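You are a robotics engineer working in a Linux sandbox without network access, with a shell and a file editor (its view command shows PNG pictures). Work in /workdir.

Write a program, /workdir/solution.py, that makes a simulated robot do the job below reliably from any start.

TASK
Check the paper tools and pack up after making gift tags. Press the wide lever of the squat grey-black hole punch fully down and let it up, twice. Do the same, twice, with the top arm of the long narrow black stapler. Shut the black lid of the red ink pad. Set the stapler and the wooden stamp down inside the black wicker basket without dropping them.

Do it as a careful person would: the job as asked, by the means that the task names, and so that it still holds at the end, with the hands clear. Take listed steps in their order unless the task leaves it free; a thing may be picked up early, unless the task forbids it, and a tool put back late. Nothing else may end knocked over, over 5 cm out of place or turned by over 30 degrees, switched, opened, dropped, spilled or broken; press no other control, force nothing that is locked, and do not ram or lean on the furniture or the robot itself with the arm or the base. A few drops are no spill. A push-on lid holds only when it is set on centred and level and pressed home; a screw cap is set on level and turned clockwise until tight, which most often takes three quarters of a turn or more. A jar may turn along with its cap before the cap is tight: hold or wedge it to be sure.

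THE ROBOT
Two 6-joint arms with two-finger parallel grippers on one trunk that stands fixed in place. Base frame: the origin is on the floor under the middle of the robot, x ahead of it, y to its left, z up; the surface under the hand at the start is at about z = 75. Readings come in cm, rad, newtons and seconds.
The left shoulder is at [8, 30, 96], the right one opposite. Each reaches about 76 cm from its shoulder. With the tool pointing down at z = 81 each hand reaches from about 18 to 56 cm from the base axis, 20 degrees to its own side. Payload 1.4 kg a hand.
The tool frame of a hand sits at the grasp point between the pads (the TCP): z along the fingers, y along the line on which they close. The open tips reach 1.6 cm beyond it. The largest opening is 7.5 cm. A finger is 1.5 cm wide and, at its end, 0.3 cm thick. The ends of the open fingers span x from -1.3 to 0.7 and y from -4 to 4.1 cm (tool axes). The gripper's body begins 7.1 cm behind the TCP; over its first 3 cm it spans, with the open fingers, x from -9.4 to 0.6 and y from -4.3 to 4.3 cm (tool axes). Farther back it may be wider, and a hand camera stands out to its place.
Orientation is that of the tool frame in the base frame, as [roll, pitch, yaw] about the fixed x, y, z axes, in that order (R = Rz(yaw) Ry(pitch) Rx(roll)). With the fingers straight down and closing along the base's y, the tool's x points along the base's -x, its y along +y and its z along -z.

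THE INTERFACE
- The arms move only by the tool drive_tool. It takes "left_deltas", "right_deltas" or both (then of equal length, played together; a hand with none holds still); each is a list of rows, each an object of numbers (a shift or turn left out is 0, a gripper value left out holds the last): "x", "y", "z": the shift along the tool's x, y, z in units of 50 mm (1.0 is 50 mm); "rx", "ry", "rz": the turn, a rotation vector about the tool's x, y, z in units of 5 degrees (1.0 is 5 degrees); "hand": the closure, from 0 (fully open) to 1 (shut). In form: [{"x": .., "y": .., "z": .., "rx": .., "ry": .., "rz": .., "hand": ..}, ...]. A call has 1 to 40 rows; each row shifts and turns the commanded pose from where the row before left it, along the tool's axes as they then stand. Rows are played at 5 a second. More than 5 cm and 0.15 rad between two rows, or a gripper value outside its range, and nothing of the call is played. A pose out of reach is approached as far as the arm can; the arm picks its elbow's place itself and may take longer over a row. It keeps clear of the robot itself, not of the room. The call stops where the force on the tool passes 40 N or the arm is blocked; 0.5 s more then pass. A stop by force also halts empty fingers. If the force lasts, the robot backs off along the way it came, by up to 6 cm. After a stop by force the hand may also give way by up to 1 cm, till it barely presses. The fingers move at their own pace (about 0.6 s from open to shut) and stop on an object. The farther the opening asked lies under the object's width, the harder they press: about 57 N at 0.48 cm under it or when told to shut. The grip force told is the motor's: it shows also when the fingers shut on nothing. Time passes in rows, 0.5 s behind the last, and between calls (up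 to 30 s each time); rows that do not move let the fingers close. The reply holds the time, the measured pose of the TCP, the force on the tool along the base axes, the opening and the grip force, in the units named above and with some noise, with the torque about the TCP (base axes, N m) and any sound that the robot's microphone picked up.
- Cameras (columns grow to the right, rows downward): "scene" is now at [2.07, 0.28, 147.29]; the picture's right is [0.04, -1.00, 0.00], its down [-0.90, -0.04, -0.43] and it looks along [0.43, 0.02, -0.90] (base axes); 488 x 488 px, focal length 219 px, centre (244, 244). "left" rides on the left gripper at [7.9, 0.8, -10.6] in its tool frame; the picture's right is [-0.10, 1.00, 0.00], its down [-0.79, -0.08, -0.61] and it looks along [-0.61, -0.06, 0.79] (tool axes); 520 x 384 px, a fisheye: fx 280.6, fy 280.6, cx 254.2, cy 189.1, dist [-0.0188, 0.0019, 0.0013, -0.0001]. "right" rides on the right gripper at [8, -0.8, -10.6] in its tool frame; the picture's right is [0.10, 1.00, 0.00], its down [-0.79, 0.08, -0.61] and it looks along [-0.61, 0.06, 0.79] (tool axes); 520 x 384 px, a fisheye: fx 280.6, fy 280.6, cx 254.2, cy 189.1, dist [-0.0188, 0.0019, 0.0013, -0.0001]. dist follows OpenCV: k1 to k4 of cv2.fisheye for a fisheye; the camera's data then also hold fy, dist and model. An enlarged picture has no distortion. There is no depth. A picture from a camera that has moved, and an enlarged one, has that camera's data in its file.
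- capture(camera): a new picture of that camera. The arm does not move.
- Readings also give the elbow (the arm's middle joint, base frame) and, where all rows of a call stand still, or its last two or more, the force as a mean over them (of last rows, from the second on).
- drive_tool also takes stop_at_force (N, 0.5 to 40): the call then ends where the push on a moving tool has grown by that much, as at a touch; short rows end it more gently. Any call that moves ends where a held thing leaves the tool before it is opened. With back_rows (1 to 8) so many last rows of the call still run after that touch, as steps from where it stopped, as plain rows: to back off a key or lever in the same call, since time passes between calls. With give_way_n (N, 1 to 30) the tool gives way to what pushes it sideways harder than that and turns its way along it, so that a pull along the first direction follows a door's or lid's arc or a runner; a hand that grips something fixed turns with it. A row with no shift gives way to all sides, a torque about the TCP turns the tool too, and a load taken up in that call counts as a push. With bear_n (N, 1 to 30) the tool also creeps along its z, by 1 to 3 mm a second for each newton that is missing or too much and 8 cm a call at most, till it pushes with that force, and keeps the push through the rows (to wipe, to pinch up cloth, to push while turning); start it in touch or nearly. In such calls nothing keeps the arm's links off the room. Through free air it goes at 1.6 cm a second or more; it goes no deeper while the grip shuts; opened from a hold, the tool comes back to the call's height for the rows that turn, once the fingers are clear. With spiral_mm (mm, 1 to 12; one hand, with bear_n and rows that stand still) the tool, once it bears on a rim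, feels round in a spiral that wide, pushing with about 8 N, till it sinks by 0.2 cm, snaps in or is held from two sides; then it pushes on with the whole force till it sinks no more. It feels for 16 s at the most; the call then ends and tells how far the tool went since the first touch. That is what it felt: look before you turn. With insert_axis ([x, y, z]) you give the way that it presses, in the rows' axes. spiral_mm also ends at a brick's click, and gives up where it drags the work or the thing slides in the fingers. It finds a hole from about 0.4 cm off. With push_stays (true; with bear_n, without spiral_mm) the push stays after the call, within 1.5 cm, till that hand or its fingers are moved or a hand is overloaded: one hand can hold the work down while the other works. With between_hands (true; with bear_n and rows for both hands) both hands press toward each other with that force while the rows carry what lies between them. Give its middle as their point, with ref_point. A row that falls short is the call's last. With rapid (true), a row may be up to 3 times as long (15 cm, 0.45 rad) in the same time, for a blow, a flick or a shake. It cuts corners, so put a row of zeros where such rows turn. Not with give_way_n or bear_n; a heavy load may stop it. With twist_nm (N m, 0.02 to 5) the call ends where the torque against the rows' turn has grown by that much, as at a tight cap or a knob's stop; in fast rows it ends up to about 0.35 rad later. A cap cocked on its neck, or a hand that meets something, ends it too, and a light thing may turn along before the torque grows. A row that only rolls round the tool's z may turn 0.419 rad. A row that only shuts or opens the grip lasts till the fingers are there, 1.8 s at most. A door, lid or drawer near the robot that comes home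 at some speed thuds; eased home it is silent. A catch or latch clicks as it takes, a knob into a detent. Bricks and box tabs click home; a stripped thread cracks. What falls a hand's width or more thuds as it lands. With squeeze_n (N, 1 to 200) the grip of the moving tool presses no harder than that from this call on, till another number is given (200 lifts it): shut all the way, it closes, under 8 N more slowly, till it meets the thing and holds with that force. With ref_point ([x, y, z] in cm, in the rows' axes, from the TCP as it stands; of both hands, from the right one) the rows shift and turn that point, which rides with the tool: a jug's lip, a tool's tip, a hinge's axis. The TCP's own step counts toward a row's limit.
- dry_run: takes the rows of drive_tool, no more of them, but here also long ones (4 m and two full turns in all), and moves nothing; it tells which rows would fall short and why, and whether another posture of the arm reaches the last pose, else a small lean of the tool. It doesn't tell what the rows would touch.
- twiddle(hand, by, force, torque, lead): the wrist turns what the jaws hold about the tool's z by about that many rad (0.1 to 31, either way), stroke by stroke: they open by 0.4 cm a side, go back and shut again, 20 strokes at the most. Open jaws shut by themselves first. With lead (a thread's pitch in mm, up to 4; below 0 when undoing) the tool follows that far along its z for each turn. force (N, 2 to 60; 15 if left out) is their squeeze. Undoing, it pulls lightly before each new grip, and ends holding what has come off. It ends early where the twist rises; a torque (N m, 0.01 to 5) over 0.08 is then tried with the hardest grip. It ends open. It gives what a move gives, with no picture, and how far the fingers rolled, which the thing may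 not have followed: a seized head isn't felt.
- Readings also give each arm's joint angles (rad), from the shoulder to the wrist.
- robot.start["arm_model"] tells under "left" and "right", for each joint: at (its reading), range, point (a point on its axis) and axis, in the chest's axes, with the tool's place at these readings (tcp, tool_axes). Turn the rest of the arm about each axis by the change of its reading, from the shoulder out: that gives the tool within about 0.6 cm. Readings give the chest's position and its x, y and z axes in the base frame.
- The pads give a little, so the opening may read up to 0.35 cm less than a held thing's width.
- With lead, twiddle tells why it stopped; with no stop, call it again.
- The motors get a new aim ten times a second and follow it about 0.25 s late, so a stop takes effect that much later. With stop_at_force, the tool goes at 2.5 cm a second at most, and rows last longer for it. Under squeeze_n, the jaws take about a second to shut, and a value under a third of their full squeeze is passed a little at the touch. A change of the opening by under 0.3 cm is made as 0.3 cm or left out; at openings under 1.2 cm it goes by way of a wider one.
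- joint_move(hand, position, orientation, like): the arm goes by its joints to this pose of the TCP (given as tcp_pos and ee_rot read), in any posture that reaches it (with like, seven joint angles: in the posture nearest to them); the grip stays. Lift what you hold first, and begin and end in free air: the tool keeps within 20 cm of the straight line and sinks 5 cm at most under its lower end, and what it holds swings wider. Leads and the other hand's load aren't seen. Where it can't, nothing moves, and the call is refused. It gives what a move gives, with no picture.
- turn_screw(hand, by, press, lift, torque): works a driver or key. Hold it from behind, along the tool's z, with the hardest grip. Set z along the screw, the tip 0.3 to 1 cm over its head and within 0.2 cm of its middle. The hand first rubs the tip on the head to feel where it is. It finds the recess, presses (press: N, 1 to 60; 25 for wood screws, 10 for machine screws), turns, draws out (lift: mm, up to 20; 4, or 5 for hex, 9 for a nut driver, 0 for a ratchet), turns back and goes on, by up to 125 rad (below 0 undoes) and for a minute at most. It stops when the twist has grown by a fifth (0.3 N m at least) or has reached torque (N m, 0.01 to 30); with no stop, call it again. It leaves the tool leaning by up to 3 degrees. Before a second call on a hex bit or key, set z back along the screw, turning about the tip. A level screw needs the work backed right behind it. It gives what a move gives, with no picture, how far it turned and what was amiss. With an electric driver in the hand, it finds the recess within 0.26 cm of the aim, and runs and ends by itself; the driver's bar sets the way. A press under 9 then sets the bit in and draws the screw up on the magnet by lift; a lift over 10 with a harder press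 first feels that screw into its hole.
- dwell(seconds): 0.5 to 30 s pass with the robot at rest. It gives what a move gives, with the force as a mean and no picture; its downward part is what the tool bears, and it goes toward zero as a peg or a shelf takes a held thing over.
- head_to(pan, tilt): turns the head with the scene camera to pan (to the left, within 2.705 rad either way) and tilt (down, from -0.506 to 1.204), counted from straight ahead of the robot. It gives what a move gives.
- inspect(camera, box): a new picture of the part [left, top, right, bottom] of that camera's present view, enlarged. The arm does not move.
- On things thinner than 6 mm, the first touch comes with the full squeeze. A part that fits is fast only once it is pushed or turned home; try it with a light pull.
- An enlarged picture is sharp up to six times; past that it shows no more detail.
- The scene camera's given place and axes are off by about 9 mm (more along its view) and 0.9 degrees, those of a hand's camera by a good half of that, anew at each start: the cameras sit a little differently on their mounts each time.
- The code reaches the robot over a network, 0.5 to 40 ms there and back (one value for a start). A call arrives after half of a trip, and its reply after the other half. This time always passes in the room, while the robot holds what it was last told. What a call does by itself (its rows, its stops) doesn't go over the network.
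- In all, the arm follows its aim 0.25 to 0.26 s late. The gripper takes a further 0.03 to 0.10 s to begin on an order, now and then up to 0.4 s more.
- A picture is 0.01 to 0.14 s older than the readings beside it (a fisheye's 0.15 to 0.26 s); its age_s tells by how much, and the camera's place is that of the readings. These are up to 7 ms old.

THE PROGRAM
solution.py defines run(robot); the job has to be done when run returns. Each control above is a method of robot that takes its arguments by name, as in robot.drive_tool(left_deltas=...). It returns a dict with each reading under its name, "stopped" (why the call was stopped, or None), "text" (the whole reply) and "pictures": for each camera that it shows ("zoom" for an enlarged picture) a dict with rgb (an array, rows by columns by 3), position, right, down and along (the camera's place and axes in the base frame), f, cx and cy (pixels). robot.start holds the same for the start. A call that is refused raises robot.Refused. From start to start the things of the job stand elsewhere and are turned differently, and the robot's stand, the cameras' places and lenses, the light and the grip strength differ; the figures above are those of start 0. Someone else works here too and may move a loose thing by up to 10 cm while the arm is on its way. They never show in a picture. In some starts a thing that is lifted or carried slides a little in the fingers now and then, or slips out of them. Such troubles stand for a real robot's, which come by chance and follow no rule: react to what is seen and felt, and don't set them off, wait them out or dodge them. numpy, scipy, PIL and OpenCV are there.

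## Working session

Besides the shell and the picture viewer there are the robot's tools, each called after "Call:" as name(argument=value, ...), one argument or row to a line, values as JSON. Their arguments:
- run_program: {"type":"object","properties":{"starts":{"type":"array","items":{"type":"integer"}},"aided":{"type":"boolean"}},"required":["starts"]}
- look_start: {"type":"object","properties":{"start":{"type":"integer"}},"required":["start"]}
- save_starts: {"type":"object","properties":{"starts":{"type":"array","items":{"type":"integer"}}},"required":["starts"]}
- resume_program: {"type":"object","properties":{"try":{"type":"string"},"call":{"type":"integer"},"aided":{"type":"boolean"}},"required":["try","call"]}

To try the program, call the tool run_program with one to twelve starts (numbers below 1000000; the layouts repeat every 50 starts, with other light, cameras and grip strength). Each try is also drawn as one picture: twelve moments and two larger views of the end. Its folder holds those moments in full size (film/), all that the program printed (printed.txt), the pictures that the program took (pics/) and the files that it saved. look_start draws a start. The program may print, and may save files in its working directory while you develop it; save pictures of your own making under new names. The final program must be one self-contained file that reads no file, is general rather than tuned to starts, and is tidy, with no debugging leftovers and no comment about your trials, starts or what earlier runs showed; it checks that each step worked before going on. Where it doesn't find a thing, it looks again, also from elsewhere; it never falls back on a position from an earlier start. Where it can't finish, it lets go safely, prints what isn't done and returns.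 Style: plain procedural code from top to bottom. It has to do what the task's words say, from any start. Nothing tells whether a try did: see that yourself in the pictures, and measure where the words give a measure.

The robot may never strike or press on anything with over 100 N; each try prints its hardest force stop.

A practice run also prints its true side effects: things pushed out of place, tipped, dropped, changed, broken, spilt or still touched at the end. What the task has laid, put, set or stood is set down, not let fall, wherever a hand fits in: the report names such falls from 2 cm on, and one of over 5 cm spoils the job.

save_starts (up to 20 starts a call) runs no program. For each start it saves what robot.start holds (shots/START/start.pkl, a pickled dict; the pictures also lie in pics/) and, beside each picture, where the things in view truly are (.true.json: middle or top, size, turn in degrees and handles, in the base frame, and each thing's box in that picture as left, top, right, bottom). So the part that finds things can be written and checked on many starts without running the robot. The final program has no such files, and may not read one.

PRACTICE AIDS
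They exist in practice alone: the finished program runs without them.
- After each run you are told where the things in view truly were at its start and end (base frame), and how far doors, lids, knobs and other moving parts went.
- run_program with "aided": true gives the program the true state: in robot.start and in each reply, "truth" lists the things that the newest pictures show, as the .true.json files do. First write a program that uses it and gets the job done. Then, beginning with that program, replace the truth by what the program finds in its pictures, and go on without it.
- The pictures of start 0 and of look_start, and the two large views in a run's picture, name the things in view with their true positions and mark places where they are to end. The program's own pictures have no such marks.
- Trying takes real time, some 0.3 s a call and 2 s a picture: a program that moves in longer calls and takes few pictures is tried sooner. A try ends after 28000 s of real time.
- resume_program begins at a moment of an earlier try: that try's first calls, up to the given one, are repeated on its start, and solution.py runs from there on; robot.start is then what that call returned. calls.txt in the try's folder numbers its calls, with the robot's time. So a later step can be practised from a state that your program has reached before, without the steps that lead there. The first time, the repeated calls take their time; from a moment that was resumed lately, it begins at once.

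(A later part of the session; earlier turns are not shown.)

Call:
run_program(
  starts=[451,452,453,454,456,458,460,461,464,466,467,468],
)

```text
start 451: the program ran to its end; ended at 465 s after 215 calls; force stops 0; side effects: none; picture: runs/050_start451/film.png
truly, at the start (base frame, cm): hole punch lever middle [48.0, -10.0, 80.8], turned to -0.0 degrees (shut 0.0, open 16.0); stapler arm middle [57.8, 8.6, 79.1], turned to -0.0 degrees (shut 0.0, open 9.0); ink pad lid middle [66.9, -14.0, 79.4], turned to 100.0 degrees (shut 0.0, open 180.0); stapler middle [57.7, 8.6, 76.6], turned 20.0 degrees; boo basket middle [54.1, 39.1, 84.6], turned 69.0 degrees; boo stamp middle [70.1, -1.7, 78.6], turned 71.0 degrees; hole punch middle [47.0, -10.0, 76.9], turned 90.0 degrees; ink pad middle [62.0, -14.0, 75.7], turned -90.0 degrees; pouch of peanut butter cups middle [75.5, -32.5, 84.7], turned -112.0 degrees; tumbler lid middle [73.5, -51.5, 92.0], turned -80.0 degrees; halloween tumbler middle [73.5, -51.5, 83.6], turned -80.0 degrees; straw middle [65.8, -60.0, 75.4], turned -87.0 degrees
truly, at the end (base frame, cm): hole punch lever middle [48.0, -10.0, 80.8], turned to -0.0 degrees (shut 0.0, open 16.0); stapler arm middle [54.1, 43.5, 79.7], turned to -0.0 degrees (shut 0.0, open 9.0); ink pad lid middle [61.7, -14.1, 76.7], turned to -0.0 degrees (shut 0.0, open 180.0); stapler middle [54.0, 43.4, 77.2], turned 65.0 degrees; boo basket middle [54.4, 39.3, 84.6], turned 69.0 degrees; boo stamp middle [55.1, 30.0, 79.2], turned -34.0 degrees; wooden gift tag middle [50.0, 70.0, 75.2], turned -90.0 degrees
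truly, parts that move: hole punch lever turns from 0 (shut) to 16 (open) degrees: -0 at the start, -0 to 16 on the way, -0 at the end; stapler arm turns from 0 (shut) to 9 (open) degrees: -0 at the start, -0 to 9 on the way, -0 at the end; ink pad lid turns from 0 (shut) to 180 (open) degrees: 100 at the start, -0 to 100 on the way, -0 at the end; bath bomb box flap turns from 0 (shut) to 150 (open) degrees: 0 at the start, 0 to 0 on the way, 0 at the end
All done.

start 452: the program ran to its end; ended at 434 s after 208 calls; force stops 0; side effects: none; picture: runs/050_start452/film.png
truly, at the start (base frame, cm): hole punch lever middle [48.0, -20.0, 80.8], turned to -0.0 degrees (shut 0.0, open 16.0); stapler arm middle [47.2, -6.2, 79.1], turned to -0.0 degrees (shut 0.0, open 9.0); ink pad lid middle [66.9, -24.0, 79.4], turned to 100.0 degrees (shut 0.0, open 180.0); stapler middle [47.1, -6.2, 76.6], turned 3.0 degrees; boo basket middle [51.7, 26.8, 84.6], turned -75.0 degrees; boo stamp middle [66.3, -0.5, 78.6], turned 17.0 degrees; hole punch middle [47.0, -20.0, 76.9], turned 90.0 degrees; ink pad middle [62.0, -24.0, 75.7], turned -90.0 degrees; wooden gift tag middle [50.0, 60.0, 75.2], turned -90.0 degrees; pouch of peanut butter cups middle [75.5, -42.5, 84.7], turned -112.0 degrees; wooden gift tag middle [70.0, 60.0, 75.2], turned -90.0 degrees
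truly, at the end (base frame, cm): hole punch lever middle [48.0, -20.0, 80.8], turned to -0.0 degrees (shut 0.0, open 16.0); stapler arm middle [53.5, 21.8, 79.7], turned to -0.0 degrees (shut 0.0, open 9.0); ink pad lid middle [61.9, -24.0, 76.7], turned to -0.0 degrees (shut 0.0, open 180.0); stapler middle [53.4, 21.9, 77.2], turned -61.0 degrees; boo basket middle [51.9, 26.6, 84.6], turned -75.0 degrees; boo stamp middle [48.3, 32.6, 79.2], turned 31.0 degrees; wooden gift tag middle [50.0, 60.0, 75.2], turned -90.0 degrees; hole punch middle [47.0, -20.0, 76.9], turned 90.0 degrees
truly, parts that move: hole punch lever turns from 0 (shut) to 16 (open) degrees: -0 at the start, -0 to 16 on the way, -0 at the end; stapler arm turns from 0 (shut) to 9 (open) degrees: -0 at the start, -0 to 9 on the way, -0 at the end; ink pad lid turns from 0 (shut) to 180 (open) degrees: 100 at the start, -0 to 100 on the way, -0 at the end; bath bomb box flap turns from 0 (shut) to 150 (open) degrees: 0 at the start, 0 to 0 on the way, 0 at the end
All done.

start 453: the program ran to its end; ended at 397 s after 201 calls; force stops 0; side effects: none; picture: runs/050_start453/film.png
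truly, at the start (base frame, cm): hole punch lever middle [48.0, -30.0, 80.8], turned to -0.0 degrees (shut 0.0, open 16.0); stapler arm middle [49.5, -17.7, 79.1], turned to -0.0 degrees (shut 0.0, open 9.0); ink pad lid middle [66.9, -34.0, 79.4], turned to 100.0 degrees (shut 0.0, open 180.0); stapler middle [49.4, -17.6, 76.6], turned -29.0 degrees; boo basket middle [53.9, 23.3, 84.6], turned 165.0 degrees; boo stamp middle [65.1, -20.0, 78.6], turned -59.0 degrees; hole punch middle [47.0, -30.0, 76.9], turned 90.0 degrees; wooden gift tag middle [50.0, 50.0, 75.2], turned -90.0 degrees; ink pad middle [62.0, -34.0, 75.7], turned -90.0 degrees; pouch of peanut butter cups middle [75.5, -52.5, 84.7], turned -112.0 degrees
truly, at the end (base frame, cm): hole punch lever middle [48.0, -30.0, 80.8], turned to -0.0 degrees (shut 0.0, open 16.0); stapler arm middle [58.4, 20.5, 79.7], turned to -0.0 degrees (shut 0.0, open 9.0); ink pad lid middle [61.7, -33.9, 76.7], turned to -0.0 degrees (shut 0.0, open 180.0); stapler middle [58.2, 20.5, 77.2], turned 1.0 degrees; boo basket middle [54.2, 23.3, 84.6], turned 165.0 degrees; boo stamp middle [47.0, 27.8, 79.2], turned -15.0 degrees; wooden gift tag middle [50.0, 50.0, 75.2], turned -90.0 degrees; hole punch middle [47.0, -30.0, 76.9], turned 90.0 degrees; ink pad middle [61.7, -33.9, 75.7], turned -90.0 degrees
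truly, parts that move: hole punch lever turns from 0 (shut) to 16 (open) degrees: -0 at the start, -0 to 16 on the way, -0 at the end; stapler arm turns from 0 (shut) to 9 (open) degrees: -0 at the start, -0 to 9 on the way, -0 at the end; ink pad lid turns from 0 (shut) to 180 (open) degrees: 100 at the start, -0 to 100 on the way, -0 at the end; bath bomb box flap turns from 0 (shut) to 150 (open) degrees: 0 at the start, 0 to 0 on the way, 0 at the end
All done.

start 454: the program ran to its end; ended at 449 s after 211 calls; force stops 0; side effects: none; picture: runs/050_start454/film.png
truly, at the start (base frame, cm): hole punch lever middle [48.0, -15.0, 80.8], turned to -0.0 degrees (shut 0.0, open 16.0); stapler arm middle [50.0, -0.3, 79.1], turned to -0.0 degrees (shut 0.0, open 9.0); ink pad lid middle [66.9, -19.0, 79.4], turned to 100.0 degrees (shut 0.0, open 180.0); stapler middle [49.9, -0.2, 76.6], turned -66.0 degrees; boo basket middle [52.4, 25.9, 84.6], turned 5.0 degrees; boo stamp middle [71.2, 6.3, 78.6], turned -101.0 degrees; hole punch middle [47.0, -15.0, 76.9], turned 90.0 degrees; ink pad middle [62.0, -19.0, 75.7], turned -90.0 degrees; pouch of peanut butter cups middle [75.5, -37.5, 84.7], turned -112.0 degrees; wooden gift tag middle [50.0, 65.0, 75.2], turned -90.0 degrees; tumbler lid middle [73.5, -56.5, 92.0], turned -80.0 degrees; halloween tumbler middle [73.5, -56.5, 83.6], turned -80.0 degrees
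truly, at the end (base frame, cm): hole punch lever middle [48.0, -15.0, 80.8], turned to -0.0 degrees (shut 0.0, open 16.0); stapler arm middle [58.0, 23.4, 79.7], turned to -0.0 degrees (shut 0.0, open 9.0); ink pad lid middle [61.8, -19.1, 76.7], turned to -0.0 degrees (shut 0.0, open 180.0); stapler middle [57.8, 23.4, 77.2], turned 2.0 degrees; boo basket middle [52.7, 25.9, 84.6], turned 5.0 degrees; boo stamp middle [44.4, 28.4, 79.2], turned 4.0 degrees; wooden gift tag middle [50.0, 65.0, 75.2], turned -90.0 degrees
truly, parts that move: hole punch lever turns from 0 (shut) to 16 (open) degrees: -0 at the start, -0 to 16 on the way, -0 at the end; stapler arm turns from 0 (shut) to 9 (open) degrees: -0 at the start, -0 to 9 on the way, -0 at the end; ink pad lid turns from 0 (shut) to 180 (open) degrees: 100 at the start, -0 to 100 on the way, -0 at the end; bath bomb box flap turns from 0 (shut) to 150 (open) degrees: 0 at the start, 0 to 0 on the way, 0 at the end
All done.

start 456: the program ran to its end; ended at 427 s after 204 calls; force stops 0; side effects: none; picture: runs/050_start456/film.png
truly, at the start (base frame, cm): hole punch lever middle [48.0, -15.0, 80.8], turned to -0.0 degrees (shut 0.0, open 16.0); stapler arm middle [43.9, -1.0, 79.1], turned to -0.0 degrees (shut 0.0, open 9.0); ink pad lid middle [66.9, -19.0, 79.4], turned to 100.0 degrees (shut 0.0, open 180.0); stapler middle [43.8, -1.0, 76.6], turned 7.0 degrees; boo basket middle [53.7, 33.5, 84.6], turned -11.0 degrees; boo stamp middle [70.7, 0.0, 78.6], turned 180.0 degrees; hole punch middle [47.0, -15.0, 76.9], turned 90.0 degrees; ink pad middle [62.0, -19.0, 75.7], turned -90.0 degrees; pouch of peanut butter cups middle [75.5, -37.5, 84.7], turned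 -112.0 degrees; halloween tumbler middle [73.5, -56.5, 83.6], turned -80.0 degrees; tumbler lid middle [73.5, -56.5, 92.0], turned -80.0 degrees
truly, at the end (base frame, cm): hole punch lever middle [48.0, -15.0, 80.8], turned to -0.0 degrees (shut 0.0, open 16.0); stapler arm middle [58.0, 31.7, 79.7], turned to -0.0 degrees (shut 0.0, open 9.0); ink pad lid middle [61.9, -19.0, 76.7], turned to -0.0 degrees (shut 0.0, open 180.0); stapler middle [57.8, 31.7, 77.2], turned -7.0 degrees; boo basket middle [54.0, 33.5, 84.6], turned -11.0 degrees; boo stamp middle [46.2, 38.8, 79.2], turned 180.0 degrees; wooden gift tag middle [50.0, 65.0, 75.2], turned -90.0 degrees
truly, parts that move: hole punch lever turns from 0 (shut) to 16 (open) degrees: -0 at the start, -0 to 16 on the way, -0 at the end; stapler arm turns from 0 (shut) to 9 (open) degrees: -0 at the start, -0 to 9 on the way, -0 at the end; ink pad lid turns from 0 (shut) to 180 (open) degrees: 100 at the start, -0 to 100 on the way, -0 at the end; bath bomb box flap turns from 0 (shut) to 150 (open) degrees: 0 at the start, 0 to 0 on the way, 0 at the end
All done.

start 458: the program ran to its end; ended at 332 s after 177 calls; force stops 0; side effects: none; picture: runs/050_start458/film.png
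truly, at the start (base frame, cm): hole punch lever middle [38.0, -10.0, 80.8], turned to -0.0 degrees (shut 0.0, open 16.0); stapler arm middle [35.0, 9.5, 79.1], turned to -0.0 degrees (shut 0.0, open 9.0); ink pad lid middle [56.9, -14.0, 79.4], turned to 100.0 degrees (shut 0.0, open 180.0); stapler middle [35.1, 9.4, 76.6], turned 155.0 degrees; boo basket middle [47.8, 41.9, 84.6], turned -153.0 degrees; boo stamp middle [56.7, 10.4, 78.6], turned 162.0 degrees; hole punch middle [37.0, -10.0, 76.9], turned 90.0 degrees; ink pad middle [52.0, -14.0, 75.7], turned -90.0 degrees; pouch of peanut butter cups middle [65.5, -32.5, 84.7], turned -112.0 degrees; tumbler lid middle [63.5, -51.5, 92.0], turned -80.0 degrees; halloween tumbler middle [63.5, -51.5, 83.6], turned -80.0 degrees; straw middle [55.8, -60.0, 75.4], turned -87.0 degrees; wooden gift tag middle [40.0, 70.0, 75.2], turned -90.0 degrees; pouch of crispy chocolates middle [80.0, -41.5, 84.5], turned -102.0 degrees; black bath bomb box middle [74.8, 5.2, 80.4], turned -79.0 degrees
truly, at the end (base frame, cm): hole punch lever middle [38.0, -10.0, 80.8], turned to -0.0 degrees (shut 0.0, open 16.0); stapler arm middle [51.1, 41.7, 79.7], turned to -0.0 degrees (shut 0.0, open 9.0); ink pad lid middle [51.9, -14.0, 76.7], turned to -0.0 degrees (shut 0.0, open 180.0); stapler middle [51.2, 41.8, 77.2], turned -130.0 degrees; boo basket middle [47.8, 41.9, 84.6], turned -153.0 degrees; boo stamp middle [38.3, 40.5, 79.2], turned -122.0 degrees; wooden gift tag middle [40.0, 70.0, 75.2], turned -90.0 degrees; tumbler lid middle [63.5, -51.5, 92.0], turned -80.0 degrees; straw middle [55.8, -60.0, 75.4], turned -87.0 degrees; halloween tumbler middle [63.5, -51.5, 83.6], turned -80.0 degrees; pouch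 of peanut butter cups middle [65.5, -32.5, 84.7], turned -112.0 degrees
truly, parts that move: hole punch lever turns from 0 (shut) to 16 (open) degrees: -0 at the start, -0 to 16 on the way, -0 at the end; stapler arm turns from 0 (shut) to 9 (open) degrees: -0 at the start, -0 to 9 on the way, -0 at the end; ink pad lid turns from 0 (shut) to 180 (open) degrees: 100 at the start, -0 to 100 on the way, -0 at the end; bath bomb box flap turns from 0 (shut) to 150 (open) degrees: 0 at the start, 0 to 0 on the way, 0 at the end
All done.

start 460: the program ran to its end; ended at 405 s after 201 calls; force stops 0; side effects: none; picture: runs/050_start460/film.png
truly, at the start (base frame, cm): hole punch lever middle [38.0, -20.0, 80.8], turned to -0.0 degrees (shut 0.0, open 16.0); stapler arm middle [45.0, 3.9, 79.1], turned to -0.0 degrees (shut 0.0, open 9.0); ink pad lid middle [56.9, -24.0, 79.4], turned to 100.0 degrees (shut 0.0, open 180.0); stapler middle [45.1, 3.9, 76.6], turned 160.0 degrees; boo basket middle [47.0, 32.5, 84.6], turned 89.0 degrees; boo stamp middle [58.9, -5.6, 78.6], turned 93.0 degrees; hole punch middle [37.0, -20.0, 76.9], turned 90.0 degrees; ink pad middle [52.0, -24.0, 75.7], turned -90.0 degrees; pouch of peanut butter cups middle [65.5, -42.5, 84.7], turned -112.0 degrees; wooden gift tag middle [40.0, 60.0, 75.2], turned -90.0 degrees; wooden gift tag middle [60.0, 60.0, 75.2], turned -90.0 degrees; tumbler lid middle [63.5, -61.5, 92.0], turned -80.0 degrees; halloween tumbler middle [63.5, -61.5, 83.6], turned -80.0 degrees; bath bomb box flap middle [77.3, -17.2, 80.3], turned to 0.0 degrees (shut 0.0, open 150.0); black bath bomb box middle [74.8, -4.8, 80.4], turned -79.0 degrees; straw middle [55.8, -70.0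, 75.4], turned -87.0 degrees
truly, at the end (base frame, cm): hole punch lever middle [38.0, -20.0, 80.8], turned to -0.0 degrees (shut 0.0, open 16.0); stapler arm middle [46.4, 27.2, 79.7], turned to -0.0 degrees (shut 0.0, open 9.0); ink pad lid middle [51.8, -24.0, 76.7], turned to -0.0 degrees (shut 0.0, open 180.0); stapler middle [46.5, 27.1, 77.2], turned 115.0 degrees; boo basket middle [47.0, 32.5, 84.6], turned 89.0 degrees; boo stamp middle [45.0, 39.3, 79.2], turned -162.0 degrees; wooden gift tag middle [40.0, 60.0, 75.2], turned -90.0 degrees; tumbler lid middle [63.5, -61.5, 92.0], turned -80.0 degrees; hole punch middle [37.0, -20.0, 76.9], turned 90.0 degrees; halloween tumbler middle [63.5, -61.5, 83.6], turned -80.0 degrees; pouch of peanut butter cups middle [65.5, -42.5, 84.7], turned -112.0 degrees; wooden gift tag middle [60.0, 60.0, 75.2], turned -90.0 degrees; ink pad middle [51.8, -24.0, 75.7], turned -90.0 degrees; straw middle [55.8, -70.0, 75.4], turned -87.0 degrees
truly, parts that move: hole punch lever turns from 0 (shut) to 16 (open) degrees: -0 at the start, -0 to 16 on the way, -0 at the end; stapler arm turns from 0 (shut) to 9 (open) degrees: -0 at the start, -0 to 9 on the way, -0 at the end; ink pad lid turns from 0 (shut) to 180 (open) degrees: 100 at the start, -0 to 100 on the way, -0 at the end; bath bomb box flap turns from 0 (shut) to 150 (open) degrees: 0 at the start, 0 to 0 on the way, 0 at the end
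All done.

start 461: the program ran to its end; ended at 339 s after 175 calls; force stops 0; side effects: none; picture: runs/050_start461/film.png
truly, at the start (base frame, cm): hole punch lever middle [38.0, -15.0, 80.8], turned to -0.0 degrees (shut 0.0, open 16.0); stapler arm middle [42.1, -1.3, 79.1], turned to -0.0 degrees (shut 0.0, open 9.0); ink pad lid middle [56.9, -19.0, 79.4], turned to 100.0 degrees (shut 0.0, open 180.0); stapler middle [42.2, -1.3, 76.6], turned 170.0 degrees; boo basket middle [48.7, 30.1, 84.6], turned -93.0 degrees; boo stamp middle [61.6, 0.6, 78.6], turned -86.0 degrees; hole punch middle [37.0, -15.0, 76.9], turned 90.0 degrees; ink pad middle [52.0, -19.0, 75.7], turned -90.0 degrees; pouch of peanut butter cups middle [65.5, -37.5, 84.7], turned -112.0 degrees; tumbler lid middle [63.5, -56.5, 92.0], turned -80.0 degrees; halloween tumbler middle [63.5, -56.5, 83.6], turned -80.0 degrees; wooden gift tag middle [40.0, 65.0, 75.2], turned -90.0 degrees; straw middle [55.8, -65.0, 75.4], turned -87.0 degrees; wooden gift tag middle [60.0, 65.0, 75.2], turned -90.0 degrees; pouch of crispy chocolates middle [80.0, -46.5, 84.5], turned -102.0 degrees
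truly, at the end (base frame, cm): hole punch lever middle [38.0, -15.0, 80.8], turned to -0.0 degrees (shut 0.0, open 16.0); stapler arm middle [48.0, 25.0, 79.7], turned to -0.0 degrees (shut 0.0, open 9.0); ink pad lid middle [51.9, -19.0, 76.7], turned to -0.0 degrees (shut 0.0, open 180.0); stapler middle [48.1, 24.9, 77.2], turned 111.0 degrees; boo basket middle [48.8, 30.0, 84.6], turned -93.0 degrees; boo stamp middle [52.5, 35.2, 79.2], turned -43.0 degrees; wooden gift tag middle [40.0, 65.0, 75.2], turned -90.0 degrees; tumbler lid middle [63.5, -56.5, 92.0], turned -80.0 degrees; halloween tumbler middle [63.5, -56.5, 83.6], turned -80.0 degrees; straw middle [55.8, -65.0, 75.4], turned -87.0 degrees; hole punch middle [37.0, -15.0, 76.9], turned 90.0 degrees; pouch of peanut butter cups middle [65.5, -37.5, 84.7], turned -112.0 degrees; wooden gift tag middle [60.0, 65.0, 75.2], turned -90.0 degrees; ink pad middle [51.9, -19.0, 75.7], turned -90.0 degrees
truly, parts that move: hole punch lever turns from 0 (shut) to 16 (open) degrees: -0 at the start, -0 to 16 on the way, -0 at the end; stapler arm turns from 0 (shut) to 9 (open) degrees: -0 at the start, -0 to 9 on the way, -0 at the end; ink pad lid turns from 0 (shut) to 180 (open) degrees: 100 at the start, -0 to 100 on the way, -0 at the end; bath bomb box flap turns from 0 (shut) to 150 (open) degrees: 0 at the start, 0 to 0 on the way, 0 at the end
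All done.

start 464: the program ran to its end; ended at 341 s after 163 calls; force stops 0; side effects: none; picture: runs/050_start464/film.png
truly, at the start (base frame, cm): hole punch lever middle [48.0, -15.0, 80.8], turned to -0.0 degrees (shut 0.0, open 16.0); stapler arm middle [50.7, -2.1, 79.1], turned to -0.0 degrees (shut 0.0, open 9.0); ink pad lid middle [66.9, -19.0, 79.4], turned to 100.0 degrees (shut 0.0, open 180.0); stapler middle [50.8, -2.1, 76.6], turned 174.0 degrees; boo basket middle [57.4, 32.0, 84.6], turned 82.0 degrees; boo stamp middle [69.8, 5.5, 78.6], turned 46.0 degrees; hole punch middle [47.0, -15.0, 76.9], turned 90.0 degrees; ink pad middle [62.0, -19.0, 75.7], turned -90.0 degrees; pouch of peanut butter cups middle [75.5, -37.5, 84.7], turned -112.0 degrees; wooden gift tag middle [50.0, 65.0, 75.2], turned -90.0 degrees; halloween tumbler middle [73.5, -56.5, 83.6], turned -80.0 degrees; tumbler lid middle [73.5, -56.5, 92.0], turned -80.0 degrees
truly, at the end (base frame, cm): hole punch lever middle [48.0, -15.0, 80.8], turned to -0.0 degrees (shut 0.0, open 16.0); stapler arm middle [55.6, 35.7, 79.7], turned to -0.0 degrees (shut 0.0, open 9.0); ink pad lid middle [61.9, -19.0, 76.7], turned to -0.0 degrees (shut 0.0, open 180.0); stapler middle [55.6, 35.8, 77.2], turned -96.0 degrees; boo basket middle [57.4, 32.0, 84.6], turned 82.0 degrees; boo stamp middle [63.9, 31.1, 79.2], turned 76.0 degrees; wooden gift tag middle [50.0, 65.0, 75.2], turned -90.0 degrees
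truly, parts that move: hole punch lever turns from 0 (shut) to 16 (open) degrees: -0 at the start, -0 to 16 on the way, -0 at the end; stapler arm turns from 0 (shut) to 9 (open) degrees: -0 at the start, -0 to 9 on the way, -0 at the end; ink pad lid turns from 0 (shut) to 180 (open) degrees: 100 at the start, -0 to 100 on the way, -0 at the end; bath bomb box flap turns from 0 (shut) to 150 (open) degrees: 0 at the start, 0 to 0 on the way, 0 at the end
All done.

start 466: the program ran to its end; ended at 426 s after 201 calls; force stops 0; side effects: none; picture: runs/050_start466/film.png
truly, at the start (base frame, cm): hole punch lever middle [48.0, -20.0, 80.8], turned to -0.0 degrees (shut 0.0, open 16.0); stapler arm middle [50.3, -4.6, 79.1], turned to -0.0 degrees (shut 0.0, open 9.0); ink pad lid middle [66.9, -24.0, 79.4], turned to 100.0 degrees (shut 0.0, open 180.0); stapler middle [50.2, -4.6, 76.6], turned -4.0 degrees; boo basket middle [56.7, 24.9, 84.6], turned 88.0 degrees; boo stamp middle [64.2, 0.0, 78.6], turned 2.0 degrees; hole punch middle [47.0, -20.0, 76.9], turned 90.0 degrees; ink pad middle [62.0, -24.0, 75.7], turned -90.0 degrees; wooden gift tag middle [50.0, 60.0, 75.2], turned -90.0 degrees; pouch of peanut butter cups middle [75.5, -42.5, 84.7], turned -112.0 degrees; wooden gift tag middle [70.0, 60.0, 75.2], turned -90.0 degrees
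truly, at the end (base frame, cm): hole punch lever middle [48.0, -20.0, 80.8], turned to -0.0 degrees (shut 0.0, open 16.0); stapler arm middle [54.6, 19.0, 79.7], turned to -0.0 degrees (shut 0.0, open 9.0); ink pad lid middle [62.0, -24.0, 76.7], turned to -0.0 degrees (shut 0.0, open 180.0); stapler middle [54.6, 19.2, 77.2], turned -94.0 degrees; boo basket middle [57.2, 24.5, 84.6], turned 88.0 degrees; boo stamp middle [59.1, 28.5, 79.2], turned -16.0 degrees; wooden gift tag middle [50.0, 60.0, 75.2], turned -90.0 degrees; hole punch middle [47.0, -20.0, 76.9], turned 90.0 degrees
truly, parts that move: hole punch lever turns from 0 (shut) to 16 (open) degrees: -0 at the start, -0 to 16 on the way, -0 at the end; stapler arm turns from 0 (shut) to 9 (open) degrees: -0 at the start, -0 to 9 on the way, -0 at the end; ink pad lid turns from 0 (shut) to 180 (open) degrees: 100 at the start, -0 to 100 on the way, -0 at the end; bath bomb box flap turns from 0 (shut) to 150 (open) degrees: 0 at the start, 0 to 0 on the way, 0 at the end
All done.

start 467: the program ran to its end; ended at 390 s after 197 calls; force stops 0; side effects: none; picture: runs/050_start467/film.png
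truly, at the start (base frame, cm): hole punch lever middle [43.0, -20.0, 80.8], turned to -0.0 degrees (shut 0.0, open 16.0); stapler arm middle [41.1, -8.7, 79.1], turned to -0.0 degrees (shut 0.0, open 9.0); ink pad lid middle [61.9, -24.0, 79.4], turned to 100.0 degrees (shut 0.0, open 180.0); stapler middle [41.0, -8.7, 76.6], turned 3.0 degrees; boo basket middle [56.3, 26.5, 84.6], turned -179.0 degrees; boo stamp middle [60.3, 0.6, 78.6], turned -4.0 degrees; hole punch middle [42.0, -20.0, 76.9], turned 90.0 degrees; ink pad middle [57.0, -24.0, 75.7], turned -90.0 degrees; wooden gift tag middle [45.0, 60.0, 75.2], turned -90.0 degrees; pouch of peanut butter cups middle [70.5, -42.5, 84.7], turned -112.0 degrees; wooden gift tag middle [65.0, 60.0, 75.2], turned -90.0 degrees; tumbler lid middle [68.5, -61.5, 92.0], turned -80.0 degrees; halloween tumbler middle [68.5, -61.5, 83.6], turned -80.0 degrees
truly, at the end (base frame, cm): hole punch lever middle [43.0, -20.0, 80.8], turned to -0.0 degrees (shut 0.0, open 16.0); stapler arm middle [60.6, 27.0, 79.7], turned to -0.0 degrees (shut 0.0, open 9.0); ink pad lid middle [56.9, -23.9, 76.7], turned to -0.0 degrees (shut 0.0, open 180.0); stapler middle [60.4, 27.0, 77.2], turned -12.0 degrees; boo basket middle [56.5, 26.5, 84.6], turned -179.0 degrees; boo stamp middle [48.7, 30.8, 79.2], turned -109.0 degrees; wooden gift tag middle [45.0, 60.0, 75.2], turned -90.0 degrees; hole punch middle [42.0, -20.0, 76.9], turned 90.0 degrees; tumbler lid middle [68.5, -61.5, 92.0], turned -80.0 degrees
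truly, parts that move: hole punch lever turns from 0 (shut) to 16 (open) degrees: -0 at the start, -0 to 16 on the way, -0 at the end; stapler arm turns from 0 (shut) to 9 (open) degrees: -0 at the start, -0 to 9 on the way, -0 at the end; ink pad lid turns from 0 (shut) to 180 (open) degrees: 100 at the start, -0 to 100 on the way, -0 at the end; bath bomb box flap turns from 0 (shut) to 150 (open) degrees: 0 at the start, 0 to 0 on the way, 0 at the end
All done.

start 468: the program ran to its end; ended at 466 s after 222 calls; force stops 0; side effects: none; picture: runs/050_start468/film.png
truly, at the start (base frame, cm): hole punch lever middle [43.0, -15.0, 80.8], turned to -0.0 degrees (shut 0.0, open 16.0); stapler arm middle [42.4, 4.2, 79.1], turned to -0.0 degrees (shut 0.0, open 9.0); ink pad lid middle [61.9, -19.0, 79.4], turned to 100.0 degrees (shut 0.0, open 180.0); stapler middle [42.5, 4.3, 76.6], turned -112.0 degrees; boo basket middle [57.9, 30.4, 84.6], turned -179.0 degrees; boo stamp middle [61.3, -8.7, 78.6], turned 119.0 degrees; hole punch middle [42.0, -15.0, 76.9], turned 90.0 degrees; ink pad middle [57.0, -19.0, 75.7], turned -90.0 degrees; pouch of peanut butter cups middle [70.5, -37.5, 84.7], turned -112.0 degrees; tumbler lid middle [68.5, -56.5, 92.0], turned -80.0 degrees; halloween tumbler middle [68.5, -56.5, 83.6], turned -80.0 degrees; wooden gift tag middle [45.0, 65.0, 75.2], turned -90.0 degrees; straw middle [60.8, -65.0, 75.4], turned -87.0 degrees
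truly, at the end (base frame, cm): hole punch lever middle [43.0, -15.0, 80.8], turned to -0.0 degrees (shut 0.0, open 16.0); stapler arm middle [62.0, 34.0, 79.7], turned to -0.0 degrees (shut 0.0, open 9.0); ink pad lid middle [56.8, -19.2, 76.7], turned to -0.0 degrees (shut 0.0, open 180.0); stapler middle [62.2, 34.1, 77.2], turned -157.0 degrees; boo basket middle [57.9, 30.4, 84.6], turned -179.0 degrees; boo stamp middle [50.3, 27.7, 79.2], turned -122.0 degrees; wooden gift tag middle [45.0, 65.0, 75.2], turned -90.0 degrees; tumbler lid middle [68.5, -56.5, 92.0], turned -80.0 degrees; hole punch middle [42.0, -15.0, 76.9], turned 90.0 degrees; halloween tumbler middle [68.5, -56.5, 83.6], turned -80.0 degrees; straw middle [60.8, -65.0, 75.4], turned -87.0 degrees
truly, parts that move: hole punch lever turns from 0 (shut) to 16 (open) degrees: -0 at the start, -0 to 16 on the way, -0 at the end; stapler arm turns from 0 (shut) to 9 (open) degrees: -0 at the start, -0 to 9 on the way, -0 at the end; ink pad lid turns from 0 (shut) to 180 (open) degrees: 100 at the start, -0 to 100 on the way, -0 at the end; bath bomb box flap turns from 0 (shut) to 150 (open) degrees: 0 at the start, 0 to 0 on the way, 0 at the end
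All done.
```

Call:
run_program(
  starts=[470,471,472,477,478,480,481],
)

```text
start 470: the program ran to its end; ended at 487 s after 236 calls; force stops 0; side effects: none; picture: runs/051_start470/film.png
truly, at the start (base frame, cm): hole punch lever middle [43.0, -10.0, 80.8], turned to -0.0 degrees (shut 0.0, open 16.0); stapler arm middle [48.6, 5.6, 79.1], turned to -0.0 degrees (shut 0.0, open 9.0); ink pad lid middle [61.9, -14.0, 79.4], turned to 100.0 degrees (shut 0.0, open 180.0); stapler middle [48.6, 5.5, 76.6], turned 102.0 degrees; boo basket middle [48.8, 34.5, 84.6], turned -88.0 degrees; boo stamp middle [65.7, -0.5, 78.6], turned 90.0 degrees; hole punch middle [42.0, -10.0, 76.9], turned 90.0 degrees; ink pad middle [57.0, -14.0, 75.7], turned -90.0 degrees; pouch of peanut butter cups middle [70.5, -32.5, 84.7], turned -112.0 degrees; tumbler lid middle [68.5, -51.5, 92.0], turned -80.0 degrees; halloween tumbler middle [68.5, -51.5, 83.6], turned -80.0 degrees; straw middle [60.8, -60.0, 75.4], turned -87.0 degrees; wooden gift tag middle [45.0, 70.0, 75.2], turned -90.0 degrees
truly, at the end (base frame, cm): hole punch lever middle [43.0, -10.0, 80.8], turned to -0.0 degrees (shut 0.0, open 16.0); stapler arm middle [49.3, 28.4, 79.7], turned to -0.0 degrees (shut 0.0, open 9.0); ink pad lid middle [56.7, -14.1, 76.7], turned to -0.0 degrees (shut 0.0, open 180.0); stapler middle [49.4, 28.3, 77.2], turned 116.0 degrees; boo basket middle [48.8, 34.5, 84.6], turned -88.0 degrees; boo stamp middle [49.1, 38.1, 79.2], turned 149.0 degrees; wooden gift tag middle [45.0, 70.0, 75.2], turned -90.0 degrees; tumbler lid middle [68.5, -51.5, 92.0], turned -80.0 degrees; straw middle [60.8, -60.0, 75.4], turned -87.0 degrees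; halloween tumbler middle [68.5, -51.5, 83.6], turned -80.0 degrees
truly, parts that move: hole punch lever turns from 0 (shut) to 16 (open) degrees: -0 at the start, -0 to 16 on the way, -0 at the end; stapler arm turns from 0 (shut) to 9 (open) degrees: -0 at the start, -0 to 9 on the way, -0 at the end; ink pad lid turns from 0 (shut) to 180 (open) degrees: 100 at the start, -0 to 100 on the way, -0 at the end; bath bomb box flap turns from 0 (shut) to 150 (open) degrees: 0 at the start, 0 to 0 on the way, 0 at the end
All done.

start 471: the program ran to its end; ended at 425 s after 204 calls; force stops 0; side effects: none; picture: runs/051_start471/film.png
truly, at the start (base frame, cm): hole punch lever middle [38.0, -20.0, 80.8], turned to -0.0 degrees (shut 0.0, open 16.0); stapler arm middle [39.7, -6.5, 79.1], turned to -0.0 degrees (shut 0.0, open 9.0); ink pad lid middle [56.9, -24.0, 79.4], turned to 100.0 degrees (shut 0.0, open 180.0); stapler middle [39.6, -6.4, 76.6], turned -45.0 degrees; boo basket middle [50.0, 20.0, 84.6], turned 0.0 degrees; boo stamp middle [59.7, -10.9, 78.6], turned -50.0 degrees; hole punch middle [37.0, -20.0, 76.9], turned 90.0 degrees; ink pad middle [52.0, -24.0, 75.7], turned -90.0 degrees; pouch of peanut butter cups middle [65.5, -42.5, 84.7], turned -112.0 degrees; wooden gift tag middle [40.0, 60.0, 75.2], turned -90.0 degrees; wooden gift tag middle [60.0, 60.0, 75.2], turned -90.0 degrees; tumbler lid middle [63.5, -61.5, 92.0], turned -80.0 degrees; halloween tumbler middle [63.5, -61.5, 83.6], turned -80.0 degrees; bath bomb box flap middle [77.3, -17.2, 80.3], turned to 0.0 degrees (shut 0.0, open 150.0); black bath bomb box middle [74.8, -4.8, 80.4], turned -79.0 degrees; straw middle [55.8, -70.0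, 75.4], turned -87.0 degrees
truly, at the end (base frame, cm): hole punch lever middle [38.0, -20.0, 80.8], turned to -0.0 degrees (shut 0.0, open 16.0); stapler arm middle [54.7, 22.1, 79.7], turned to -0.0 degrees (shut 0.0, open 9.0); ink pad lid middle [51.8, -24.0, 76.7], turned to -0.0 degrees (shut 0.0, open 180.0); stapler middle [54.6, 22.1, 77.2], turned -1.0 degrees; boo basket middle [50.1, 20.0, 84.6], turned 0.0 degrees; boo stamp middle [41.8, 16.2, 79.2], turned -129.0 degrees; wooden gift tag middle [40.0, 60.0, 75.2], turned -90.0 degrees; tumbler lid middle [63.5, -61.5, 92.0], turned -80.0 degrees; hole punch middle [37.0, -20.0, 76.9], turned 90.0 degrees; halloween tumbler middle [63.5, -61.5, 83.6], turned -80.0 degrees; pouch of peanut butter cups middle [65.5, -42.5, 84.7], turned -112.0 degrees; wooden gift tag middle [60.0, 60.0, 75.2], turned -90.0 degrees; ink pad middle [51.8, -24.0, 75.7], turned -90.0 degrees; straw middle [55.8, -70.0, 75.4], turned -87.0 degrees
truly, parts that move: hole punch lever turns from 0 (shut) to 16 (open) degrees: -0 at the start, -0 to 16 on the way, -0 at the end; stapler arm turns from 0 (shut) to 9 (open) degrees: -0 at the start, -0 to 9 on the way, -0 at the end; ink pad lid turns from 0 (shut) to 180 (open) degrees: 100 at the start, -0 to 100 on the way, -0 at the end; bath bomb box flap turns from 0 (shut) to 150 (open) degrees: 0 at the start, 0 to 0 on the way, 0 at the end
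All done.

start 472: the program ran to its end; ended at 438 s after 215 calls; force stops 0; side effects: none; picture: runs/051_start472/film.png
truly, at the start (base frame, cm): hole punch lever middle [43.0, -15.0, 80.8], turned to -0.0 degrees (shut 0.0, open 16.0); stapler arm middle [42.3, -3.1, 79.1], turned to -0.0 degrees (shut 0.0, open 9.0); ink pad lid middle [61.9, -19.0, 79.4], turned to 100.0 degrees (shut 0.0, open 180.0); stapler middle [42.2, -3.1, 76.6], turned -8.0 degrees; boo basket middle [44.2, 28.8, 84.6], turned -81.0 degrees; boo stamp middle [66.3, 1.8, 78.6], turned 69.0 degrees; hole punch middle [42.0, -15.0, 76.9], turned 90.0 degrees; ink pad middle [57.0, -19.0, 75.7], turned -90.0 degrees; pouch of peanut butter cups middle [70.5, -37.5, 84.7], turned -112.0 degrees; wooden gift tag middle [45.0, 65.0, 75.2], turned -90.0 degrees; halloween tumbler middle [68.5, -56.5, 83.6], turned -80.0 degrees; tumbler lid middle [68.5, -56.5, 92.0], turned -80.0 degrees; straw middle [60.8, -65.0, 75.4], turned -87.0 degrees; wooden gift tag middle [65.0, 65.0, 75.2], turned -90.0 degrees
truly, at the end (base frame, cm): hole punch lever middle [43.0, -15.0, 80.8], turned to -0.0 degrees (shut 0.0, open 16.0); stapler arm middle [44.1, 23.9, 79.7], turned to -0.0 degrees (shut 0.0, open 9.0); ink pad lid middle [56.8, -19.0, 76.7], turned to -0.0 degrees (shut 0.0, open 180.0); stapler middle [44.0, 24.0, 77.2], turned -54.0 degrees; boo basket middle [44.2, 28.8, 84.6], turned -81.0 degrees; boo stamp middle [44.3, 36.0, 79.2], turned 130.0 degrees; wooden gift tag middle [45.0, 65.0, 75.2], turned -90.0 degrees; tumbler lid middle [68.5, -56.5, 92.0], turned -80.0 degrees; hole punch middle [42.0, -15.0, 76.9], turned 90.0 degrees; halloween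 tumbler middle [68.5, -56.5, 83.6], turned -80.0 degrees; straw middle [60.8, -65.0, 75.4], turned -87.0 degrees
truly, parts that move: hole punch lever turns from 0 (shut) to 16 (open) degrees: -0 at the start, -0 to 16 on the way, -0 at the end; stapler arm turns from 0 (shut) to 9 (open) degrees: -0 at the start, -0 to 9 on the way, -0 at the end; ink pad lid turns from 0 (shut) to 180 (open) degrees: 100 at the start, -0 to 100 on the way, -0 at the end; bath bomb box flap turns from 0 (shut) to 150 (open) degrees: 0 at the start, 0 to 0 on the way, 0 at the end
All done.

start 477: the program ran to its end; ended at 328 s after 172 calls; force stops 0; side effects: none; picture: runs/051_start477/film.png
truly, at the start (base frame, cm): hole punch lever middle [38.0, -20.0, 80.8], turned to -0.0 degrees (shut 0.0, open 16.0); stapler arm middle [34.0, -7.2, 79.1], turned to -0.0 degrees (shut 0.0, open 9.0); ink pad lid middle [56.9, -24.0, 79.4], turned to 100.0 degrees (shut 0.0, open 180.0); stapler middle [33.9, -7.2, 76.6], turned 8.0 degrees; boo basket middle [42.9, 25.9, 84.6], turned 67.0 degrees; boo stamp middle [58.4, -4.1, 78.6], turned 53.0 degrees; hole punch middle [37.0, -20.0, 76.9], turned 90.0 degrees; ink pad middle [52.0, -24.0, 75.7], turned -90.0 degrees; pouch of peanut butter cups middle [65.5, -42.5, 84.7], turned -112.0 degrees; wooden gift tag middle [40.0, 60.0, 75.2], turned -90.0 degrees; wooden gift tag middle [60.0, 60.0, 75.2], turned -90.0 degrees; tumbler lid middle [63.5, -61.5, 92.0], turned -80.0 degrees; halloween tumbler middle [63.5, -61.5, 83.6], turned -80.0 degrees; bath bomb box flap middle [77.3, -17.2, 80.3], turned to 0.0 degrees (shut 0.0, open 150.0); black bath bomb box middle [74.8, -4.8, 80.4], turned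 -79.0 degrees
truly, at the end (base frame, cm): hole punch lever middle [38.0, -20.0, 80.8], turned to -0.0 degrees (shut 0.0, open 16.0); stapler arm middle [40.2, 24.1, 79.7], turned to -0.0 degrees (shut 0.0, open 9.0); ink pad lid middle [51.9, -24.0, 76.7], turned to -0.0 degrees (shut 0.0, open 180.0); stapler middle [40.3, 24.2, 77.2], turned -112.0 degrees; boo basket middle [43.9, 26.5, 84.6], turned 66.0 degrees; boo stamp middle [47.7, 36.3, 79.2], turned 155.0 degrees; wooden gift tag middle [40.0, 60.0, 75.2], turned -90.0 degrees; tumbler lid middle [63.5, -61.5, 92.0], turned -80.0 degrees; hole punch middle [37.0, -20.0, 76.9], turned 90.0 degrees; halloween tumbler middle [63.5, -61.5, 83.6], turned -80.0 degrees; pouch of peanut butter cups middle [65.5, -42.5, 84.7], turned -112.0 degrees; wooden gift tag middle [60.0, 60.0, 75.2], turned -90.0 degrees; ink pad middle [51.9, -24.0, 75.7], turned -90.0 degrees; straw middle [55.8, -70.0, 75.4], turned -87.0 degrees
truly, parts that move: hole punch lever turns from 0 (shut) to 16 (open) degrees: -0 at the start, -0 to 16 on the way, -0 at the end; stapler arm turns from 0 (shut) to 9 (open) degrees: -0 at the start, -0 to 9 on the way, -0 at the end; ink pad lid turns from 0 (shut) to 180 (open) degrees: 100 at the start, -0 to 100 on the way, -0 at the end; bath bomb box flap turns from 0 (shut) to 150 (open) degrees: 0 at the start, 0 to 0 on the way, 0 at the end
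All done.

start 478: the program ran to its end; ended at 341 s after 176 calls; force stops 0; side effects: none; picture: runs/051_start478/film.png
truly, at the start (base frame, cm): hole punch lever middle [43.0, -20.0, 80.8], turned to -0.0 degrees (shut 0.0, open 16.0); stapler arm middle [40.9, -3.3, 79.1], turned to -0.0 degrees (shut 0.0, open 9.0); ink pad lid middle [61.9, -24.0, 79.4], turned to 100.0 degrees (shut 0.0, open 180.0); stapler middle [40.8, -3.2, 76.6], turned -24.0 degrees; boo basket middle [55.0, 20.0, 84.6], turned 0.0 degrees; boo stamp middle [57.7, 2.2, 78.6], turned -152.0 degrees; hole punch middle [42.0, -20.0, 76.9], turned 90.0 degrees; ink pad middle [57.0, -24.0, 75.7], turned -90.0 degrees; wooden gift tag middle [45.0, 60.0, 75.2], turned -90.0 degrees; pouch of peanut butter cups middle [70.5, -42.5, 84.7], turned -112.0 degrees; wooden gift tag middle [65.0, 60.0, 75.2], turned -90.0 degrees; tumbler lid middle [68.5, -61.5, 92.0], turned -80.0 degrees; halloween tumbler middle [68.5, -61.5, 83.6], turned -80.0 degrees
truly, at the end (base frame, cm): hole punch lever middle [43.0, -20.0, 80.8], turned to -0.0 degrees (shut 0.0, open 16.0); stapler arm middle [59.2, 19.2, 79.7], turned to -0.0 degrees (shut 0.0, open 9.0); ink pad lid middle [56.8, -24.0, 76.7], turned to -0.0 degrees (shut 0.0, open 180.0); stapler middle [59.0, 19.2, 77.2], turned -9.0 degrees; boo basket middle [55.2, 20.0, 84.6], turned 0.0 degrees; boo stamp middle [45.5, 15.4, 79.2], turned 56.0 degrees; wooden gift tag middle [45.0, 60.0, 75.2], turned -90.0 degrees; hole punch middle [42.0, -20.0, 76.9], turned 90.0 degrees; tumbler lid middle [68.5, -61.5, 92.0], turned -80.0 degrees; ink pad middle [56.8, -24.0, 75.7], turned -90.0 degrees; halloween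 tumbler middle [68.5, -61.5, 83.6], turned -80.0 degrees; pouch of peanut butter cups middle [70.5, -42.5, 84.7], turned -112.0 degrees
truly, parts that move: hole punch lever turns from 0 (shut) to 16 (open) degrees: -0 at the start, -0 to 16 on the way, -0 at the end; stapler arm turns from 0 (shut) to 9 (open) degrees: -0 at the start, -0 to 9 on the way, -0 at the end; ink pad lid turns from 0 (shut) to 180 (open) degrees: 100 at the start, -0 to 100 on the way, -0 at the end; bath bomb box flap turns from 0 (shut) to 150 (open) degrees: 0 at the start, 0 to 0 on the way, 0 at the end
All done.

start 480: the program ran to its end; ended at 338 s after 173 calls; force stops 0; side effects: none; picture: runs/051_start480/film.png
truly, at the start (base frame, cm): hole punch lever middle [48.0, -15.0, 80.8], turned to -0.0 degrees (shut 0.0, open 16.0); stapler arm middle [43.8, 1.5, 79.1], turned to -0.0 degrees (shut 0.0, open 9.0); ink pad lid middle [66.9, -19.0, 79.4], turned to 100.0 degrees (shut 0.0, open 180.0); stapler middle [43.7, 1.5, 76.6], turned 16.0 degrees; boo basket middle [53.7, 29.7, 84.6], turned -69.0 degrees; boo stamp middle [68.1, -0.4, 78.6], turned -113.0 degrees; hole punch middle [47.0, -15.0, 76.9], turned 90.0 degrees; ink pad middle [62.0, -19.0, 75.7], turned -90.0 degrees; pouch of peanut butter cups middle [75.5, -37.5, 84.7], turned -112.0 degrees; wooden gift tag middle [50.0, 65.0, 75.2], turned -90.0 degrees; tumbler lid middle [73.5, -56.5, 92.0], turned -80.0 degrees; halloween tumbler middle [73.5, -56.5, 83.6], turned -80.0 degrees
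truly, at the end (base frame, cm): hole punch lever middle [48.0, -15.0, 80.8], turned to -0.0 degrees (shut 0.0, open 16.0); stapler arm middle [54.3, 26.9, 79.7], turned to -0.0 degrees (shut 0.0, open 9.0); ink pad lid middle [61.8, -19.0, 76.7], turned to -0.0 degrees (shut 0.0, open 180.0); stapler middle [54.3, 27.0, 77.2], turned -73.0 degrees; boo basket middle [54.0, 29.4, 84.6], turned -69.0 degrees; boo stamp middle [58.8, 41.2, 79.2], turned -58.0 degrees; wooden gift tag middle [50.0, 65.0, 75.2], turned -90.0 degrees
truly, parts that move: hole punch lever turns from 0 (shut) to 16 (open) degrees: -0 at the start, -0 to 16 on the way, -0 at the end; stapler arm turns from 0 (shut) to 9 (open) degrees: -0 at the start, -0 to 9 on the way, -0 at the end; ink pad lid turns from 0 (shut) to 180 (open) degrees: 100 at the start, -0 to 100 on the way, -0 at the end; bath bomb box flap turns from 0 (shut) to 150 (open) degrees: 0 at the start, 0 to 0 on the way, 0 at the end
All done.

start 481: the program ran to its end; ended at 327 s after 174 calls; force stops 0; side effects: none; picture: runs/051_start481/film.png
truly, at the start (base frame, cm): hole punch lever middle [43.0, -20.0, 80.8], turned to -0.0 degrees (shut 0.0, open 16.0); stapler arm middle [40.4, 2.1, 79.1], turned to -0.0 degrees (shut 0.0, open 9.0); ink pad lid middle [61.9, -24.0, 79.4], turned to 100.0 degrees (shut 0.0, open 180.0); stapler middle [40.4, 2.0, 76.6], turned 80.0 degrees; boo basket middle [48.0, 30.1, 84.6], turned -89.0 degrees; boo stamp middle [59.8, -2.9, 78.6], turned -85.0 degrees; hole punch middle [42.0, -20.0, 76.9], turned 90.0 degrees; ink pad middle [57.0, -24.0, 75.7], turned -90.0 degrees; wooden gift tag middle [45.0, 60.0, 75.2], turned -90.0 degrees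; pouch of peanut butter cups middle [70.5, -42.5, 84.7], turned -112.0 degrees; wooden gift tag middle [65.0, 60.0, 75.2], turned -90.0 degrees; tumbler lid middle [68.5, -61.5, 92.0], turned -80.0 degrees; halloween tumbler middle [68.5, -61.5, 83.6], turned -80.0 degrees
truly, at the end (base frame, cm): hole punch lever middle [43.0, -20.0, 80.8], turned to -0.0 degrees (shut 0.0, open 16.0); stapler arm middle [48.9, 33.3, 79.7], turned to -0.0 degrees (shut 0.0, open 9.0); ink pad lid middle [56.9, -24.0, 76.7], turned to -0.0 degrees (shut 0.0, open 180.0); stapler middle [48.9, 33.1, 77.2], turned 81.0 degrees; boo basket middle [48.1, 30.3, 84.6], turned -89.0 degrees; boo stamp middle [52.3, 20.5, 79.2], turned -114.0 degrees; wooden gift tag middle [45.0, 60.0, 75.2], turned -90.0 degrees; hole punch middle [42.0, -20.0, 76.9], turned 90.0 degrees; tumbler lid middle [68.5, -61.5, 92.0], turned -80.0 degrees
truly, parts that move: hole punch lever turns from 0 (shut) to 16 (open) degrees: -0 at the start, -0 to 16 on the way, -0 at the end; stapler arm turns from 0 (shut) to 9 (open) degrees: -0 at the start, -0 to 9 on the way, -0 at the end; ink pad lid turns from 0 (shut) to 180 (open) degrees: 100 at the start, -0 to 100 on the way, -0 at the end; bath bomb box flap turns from 0 (shut) to 150 (open) degrees: 0 at the start, 0 to 0 on the way, 0 at the end
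All done.
```

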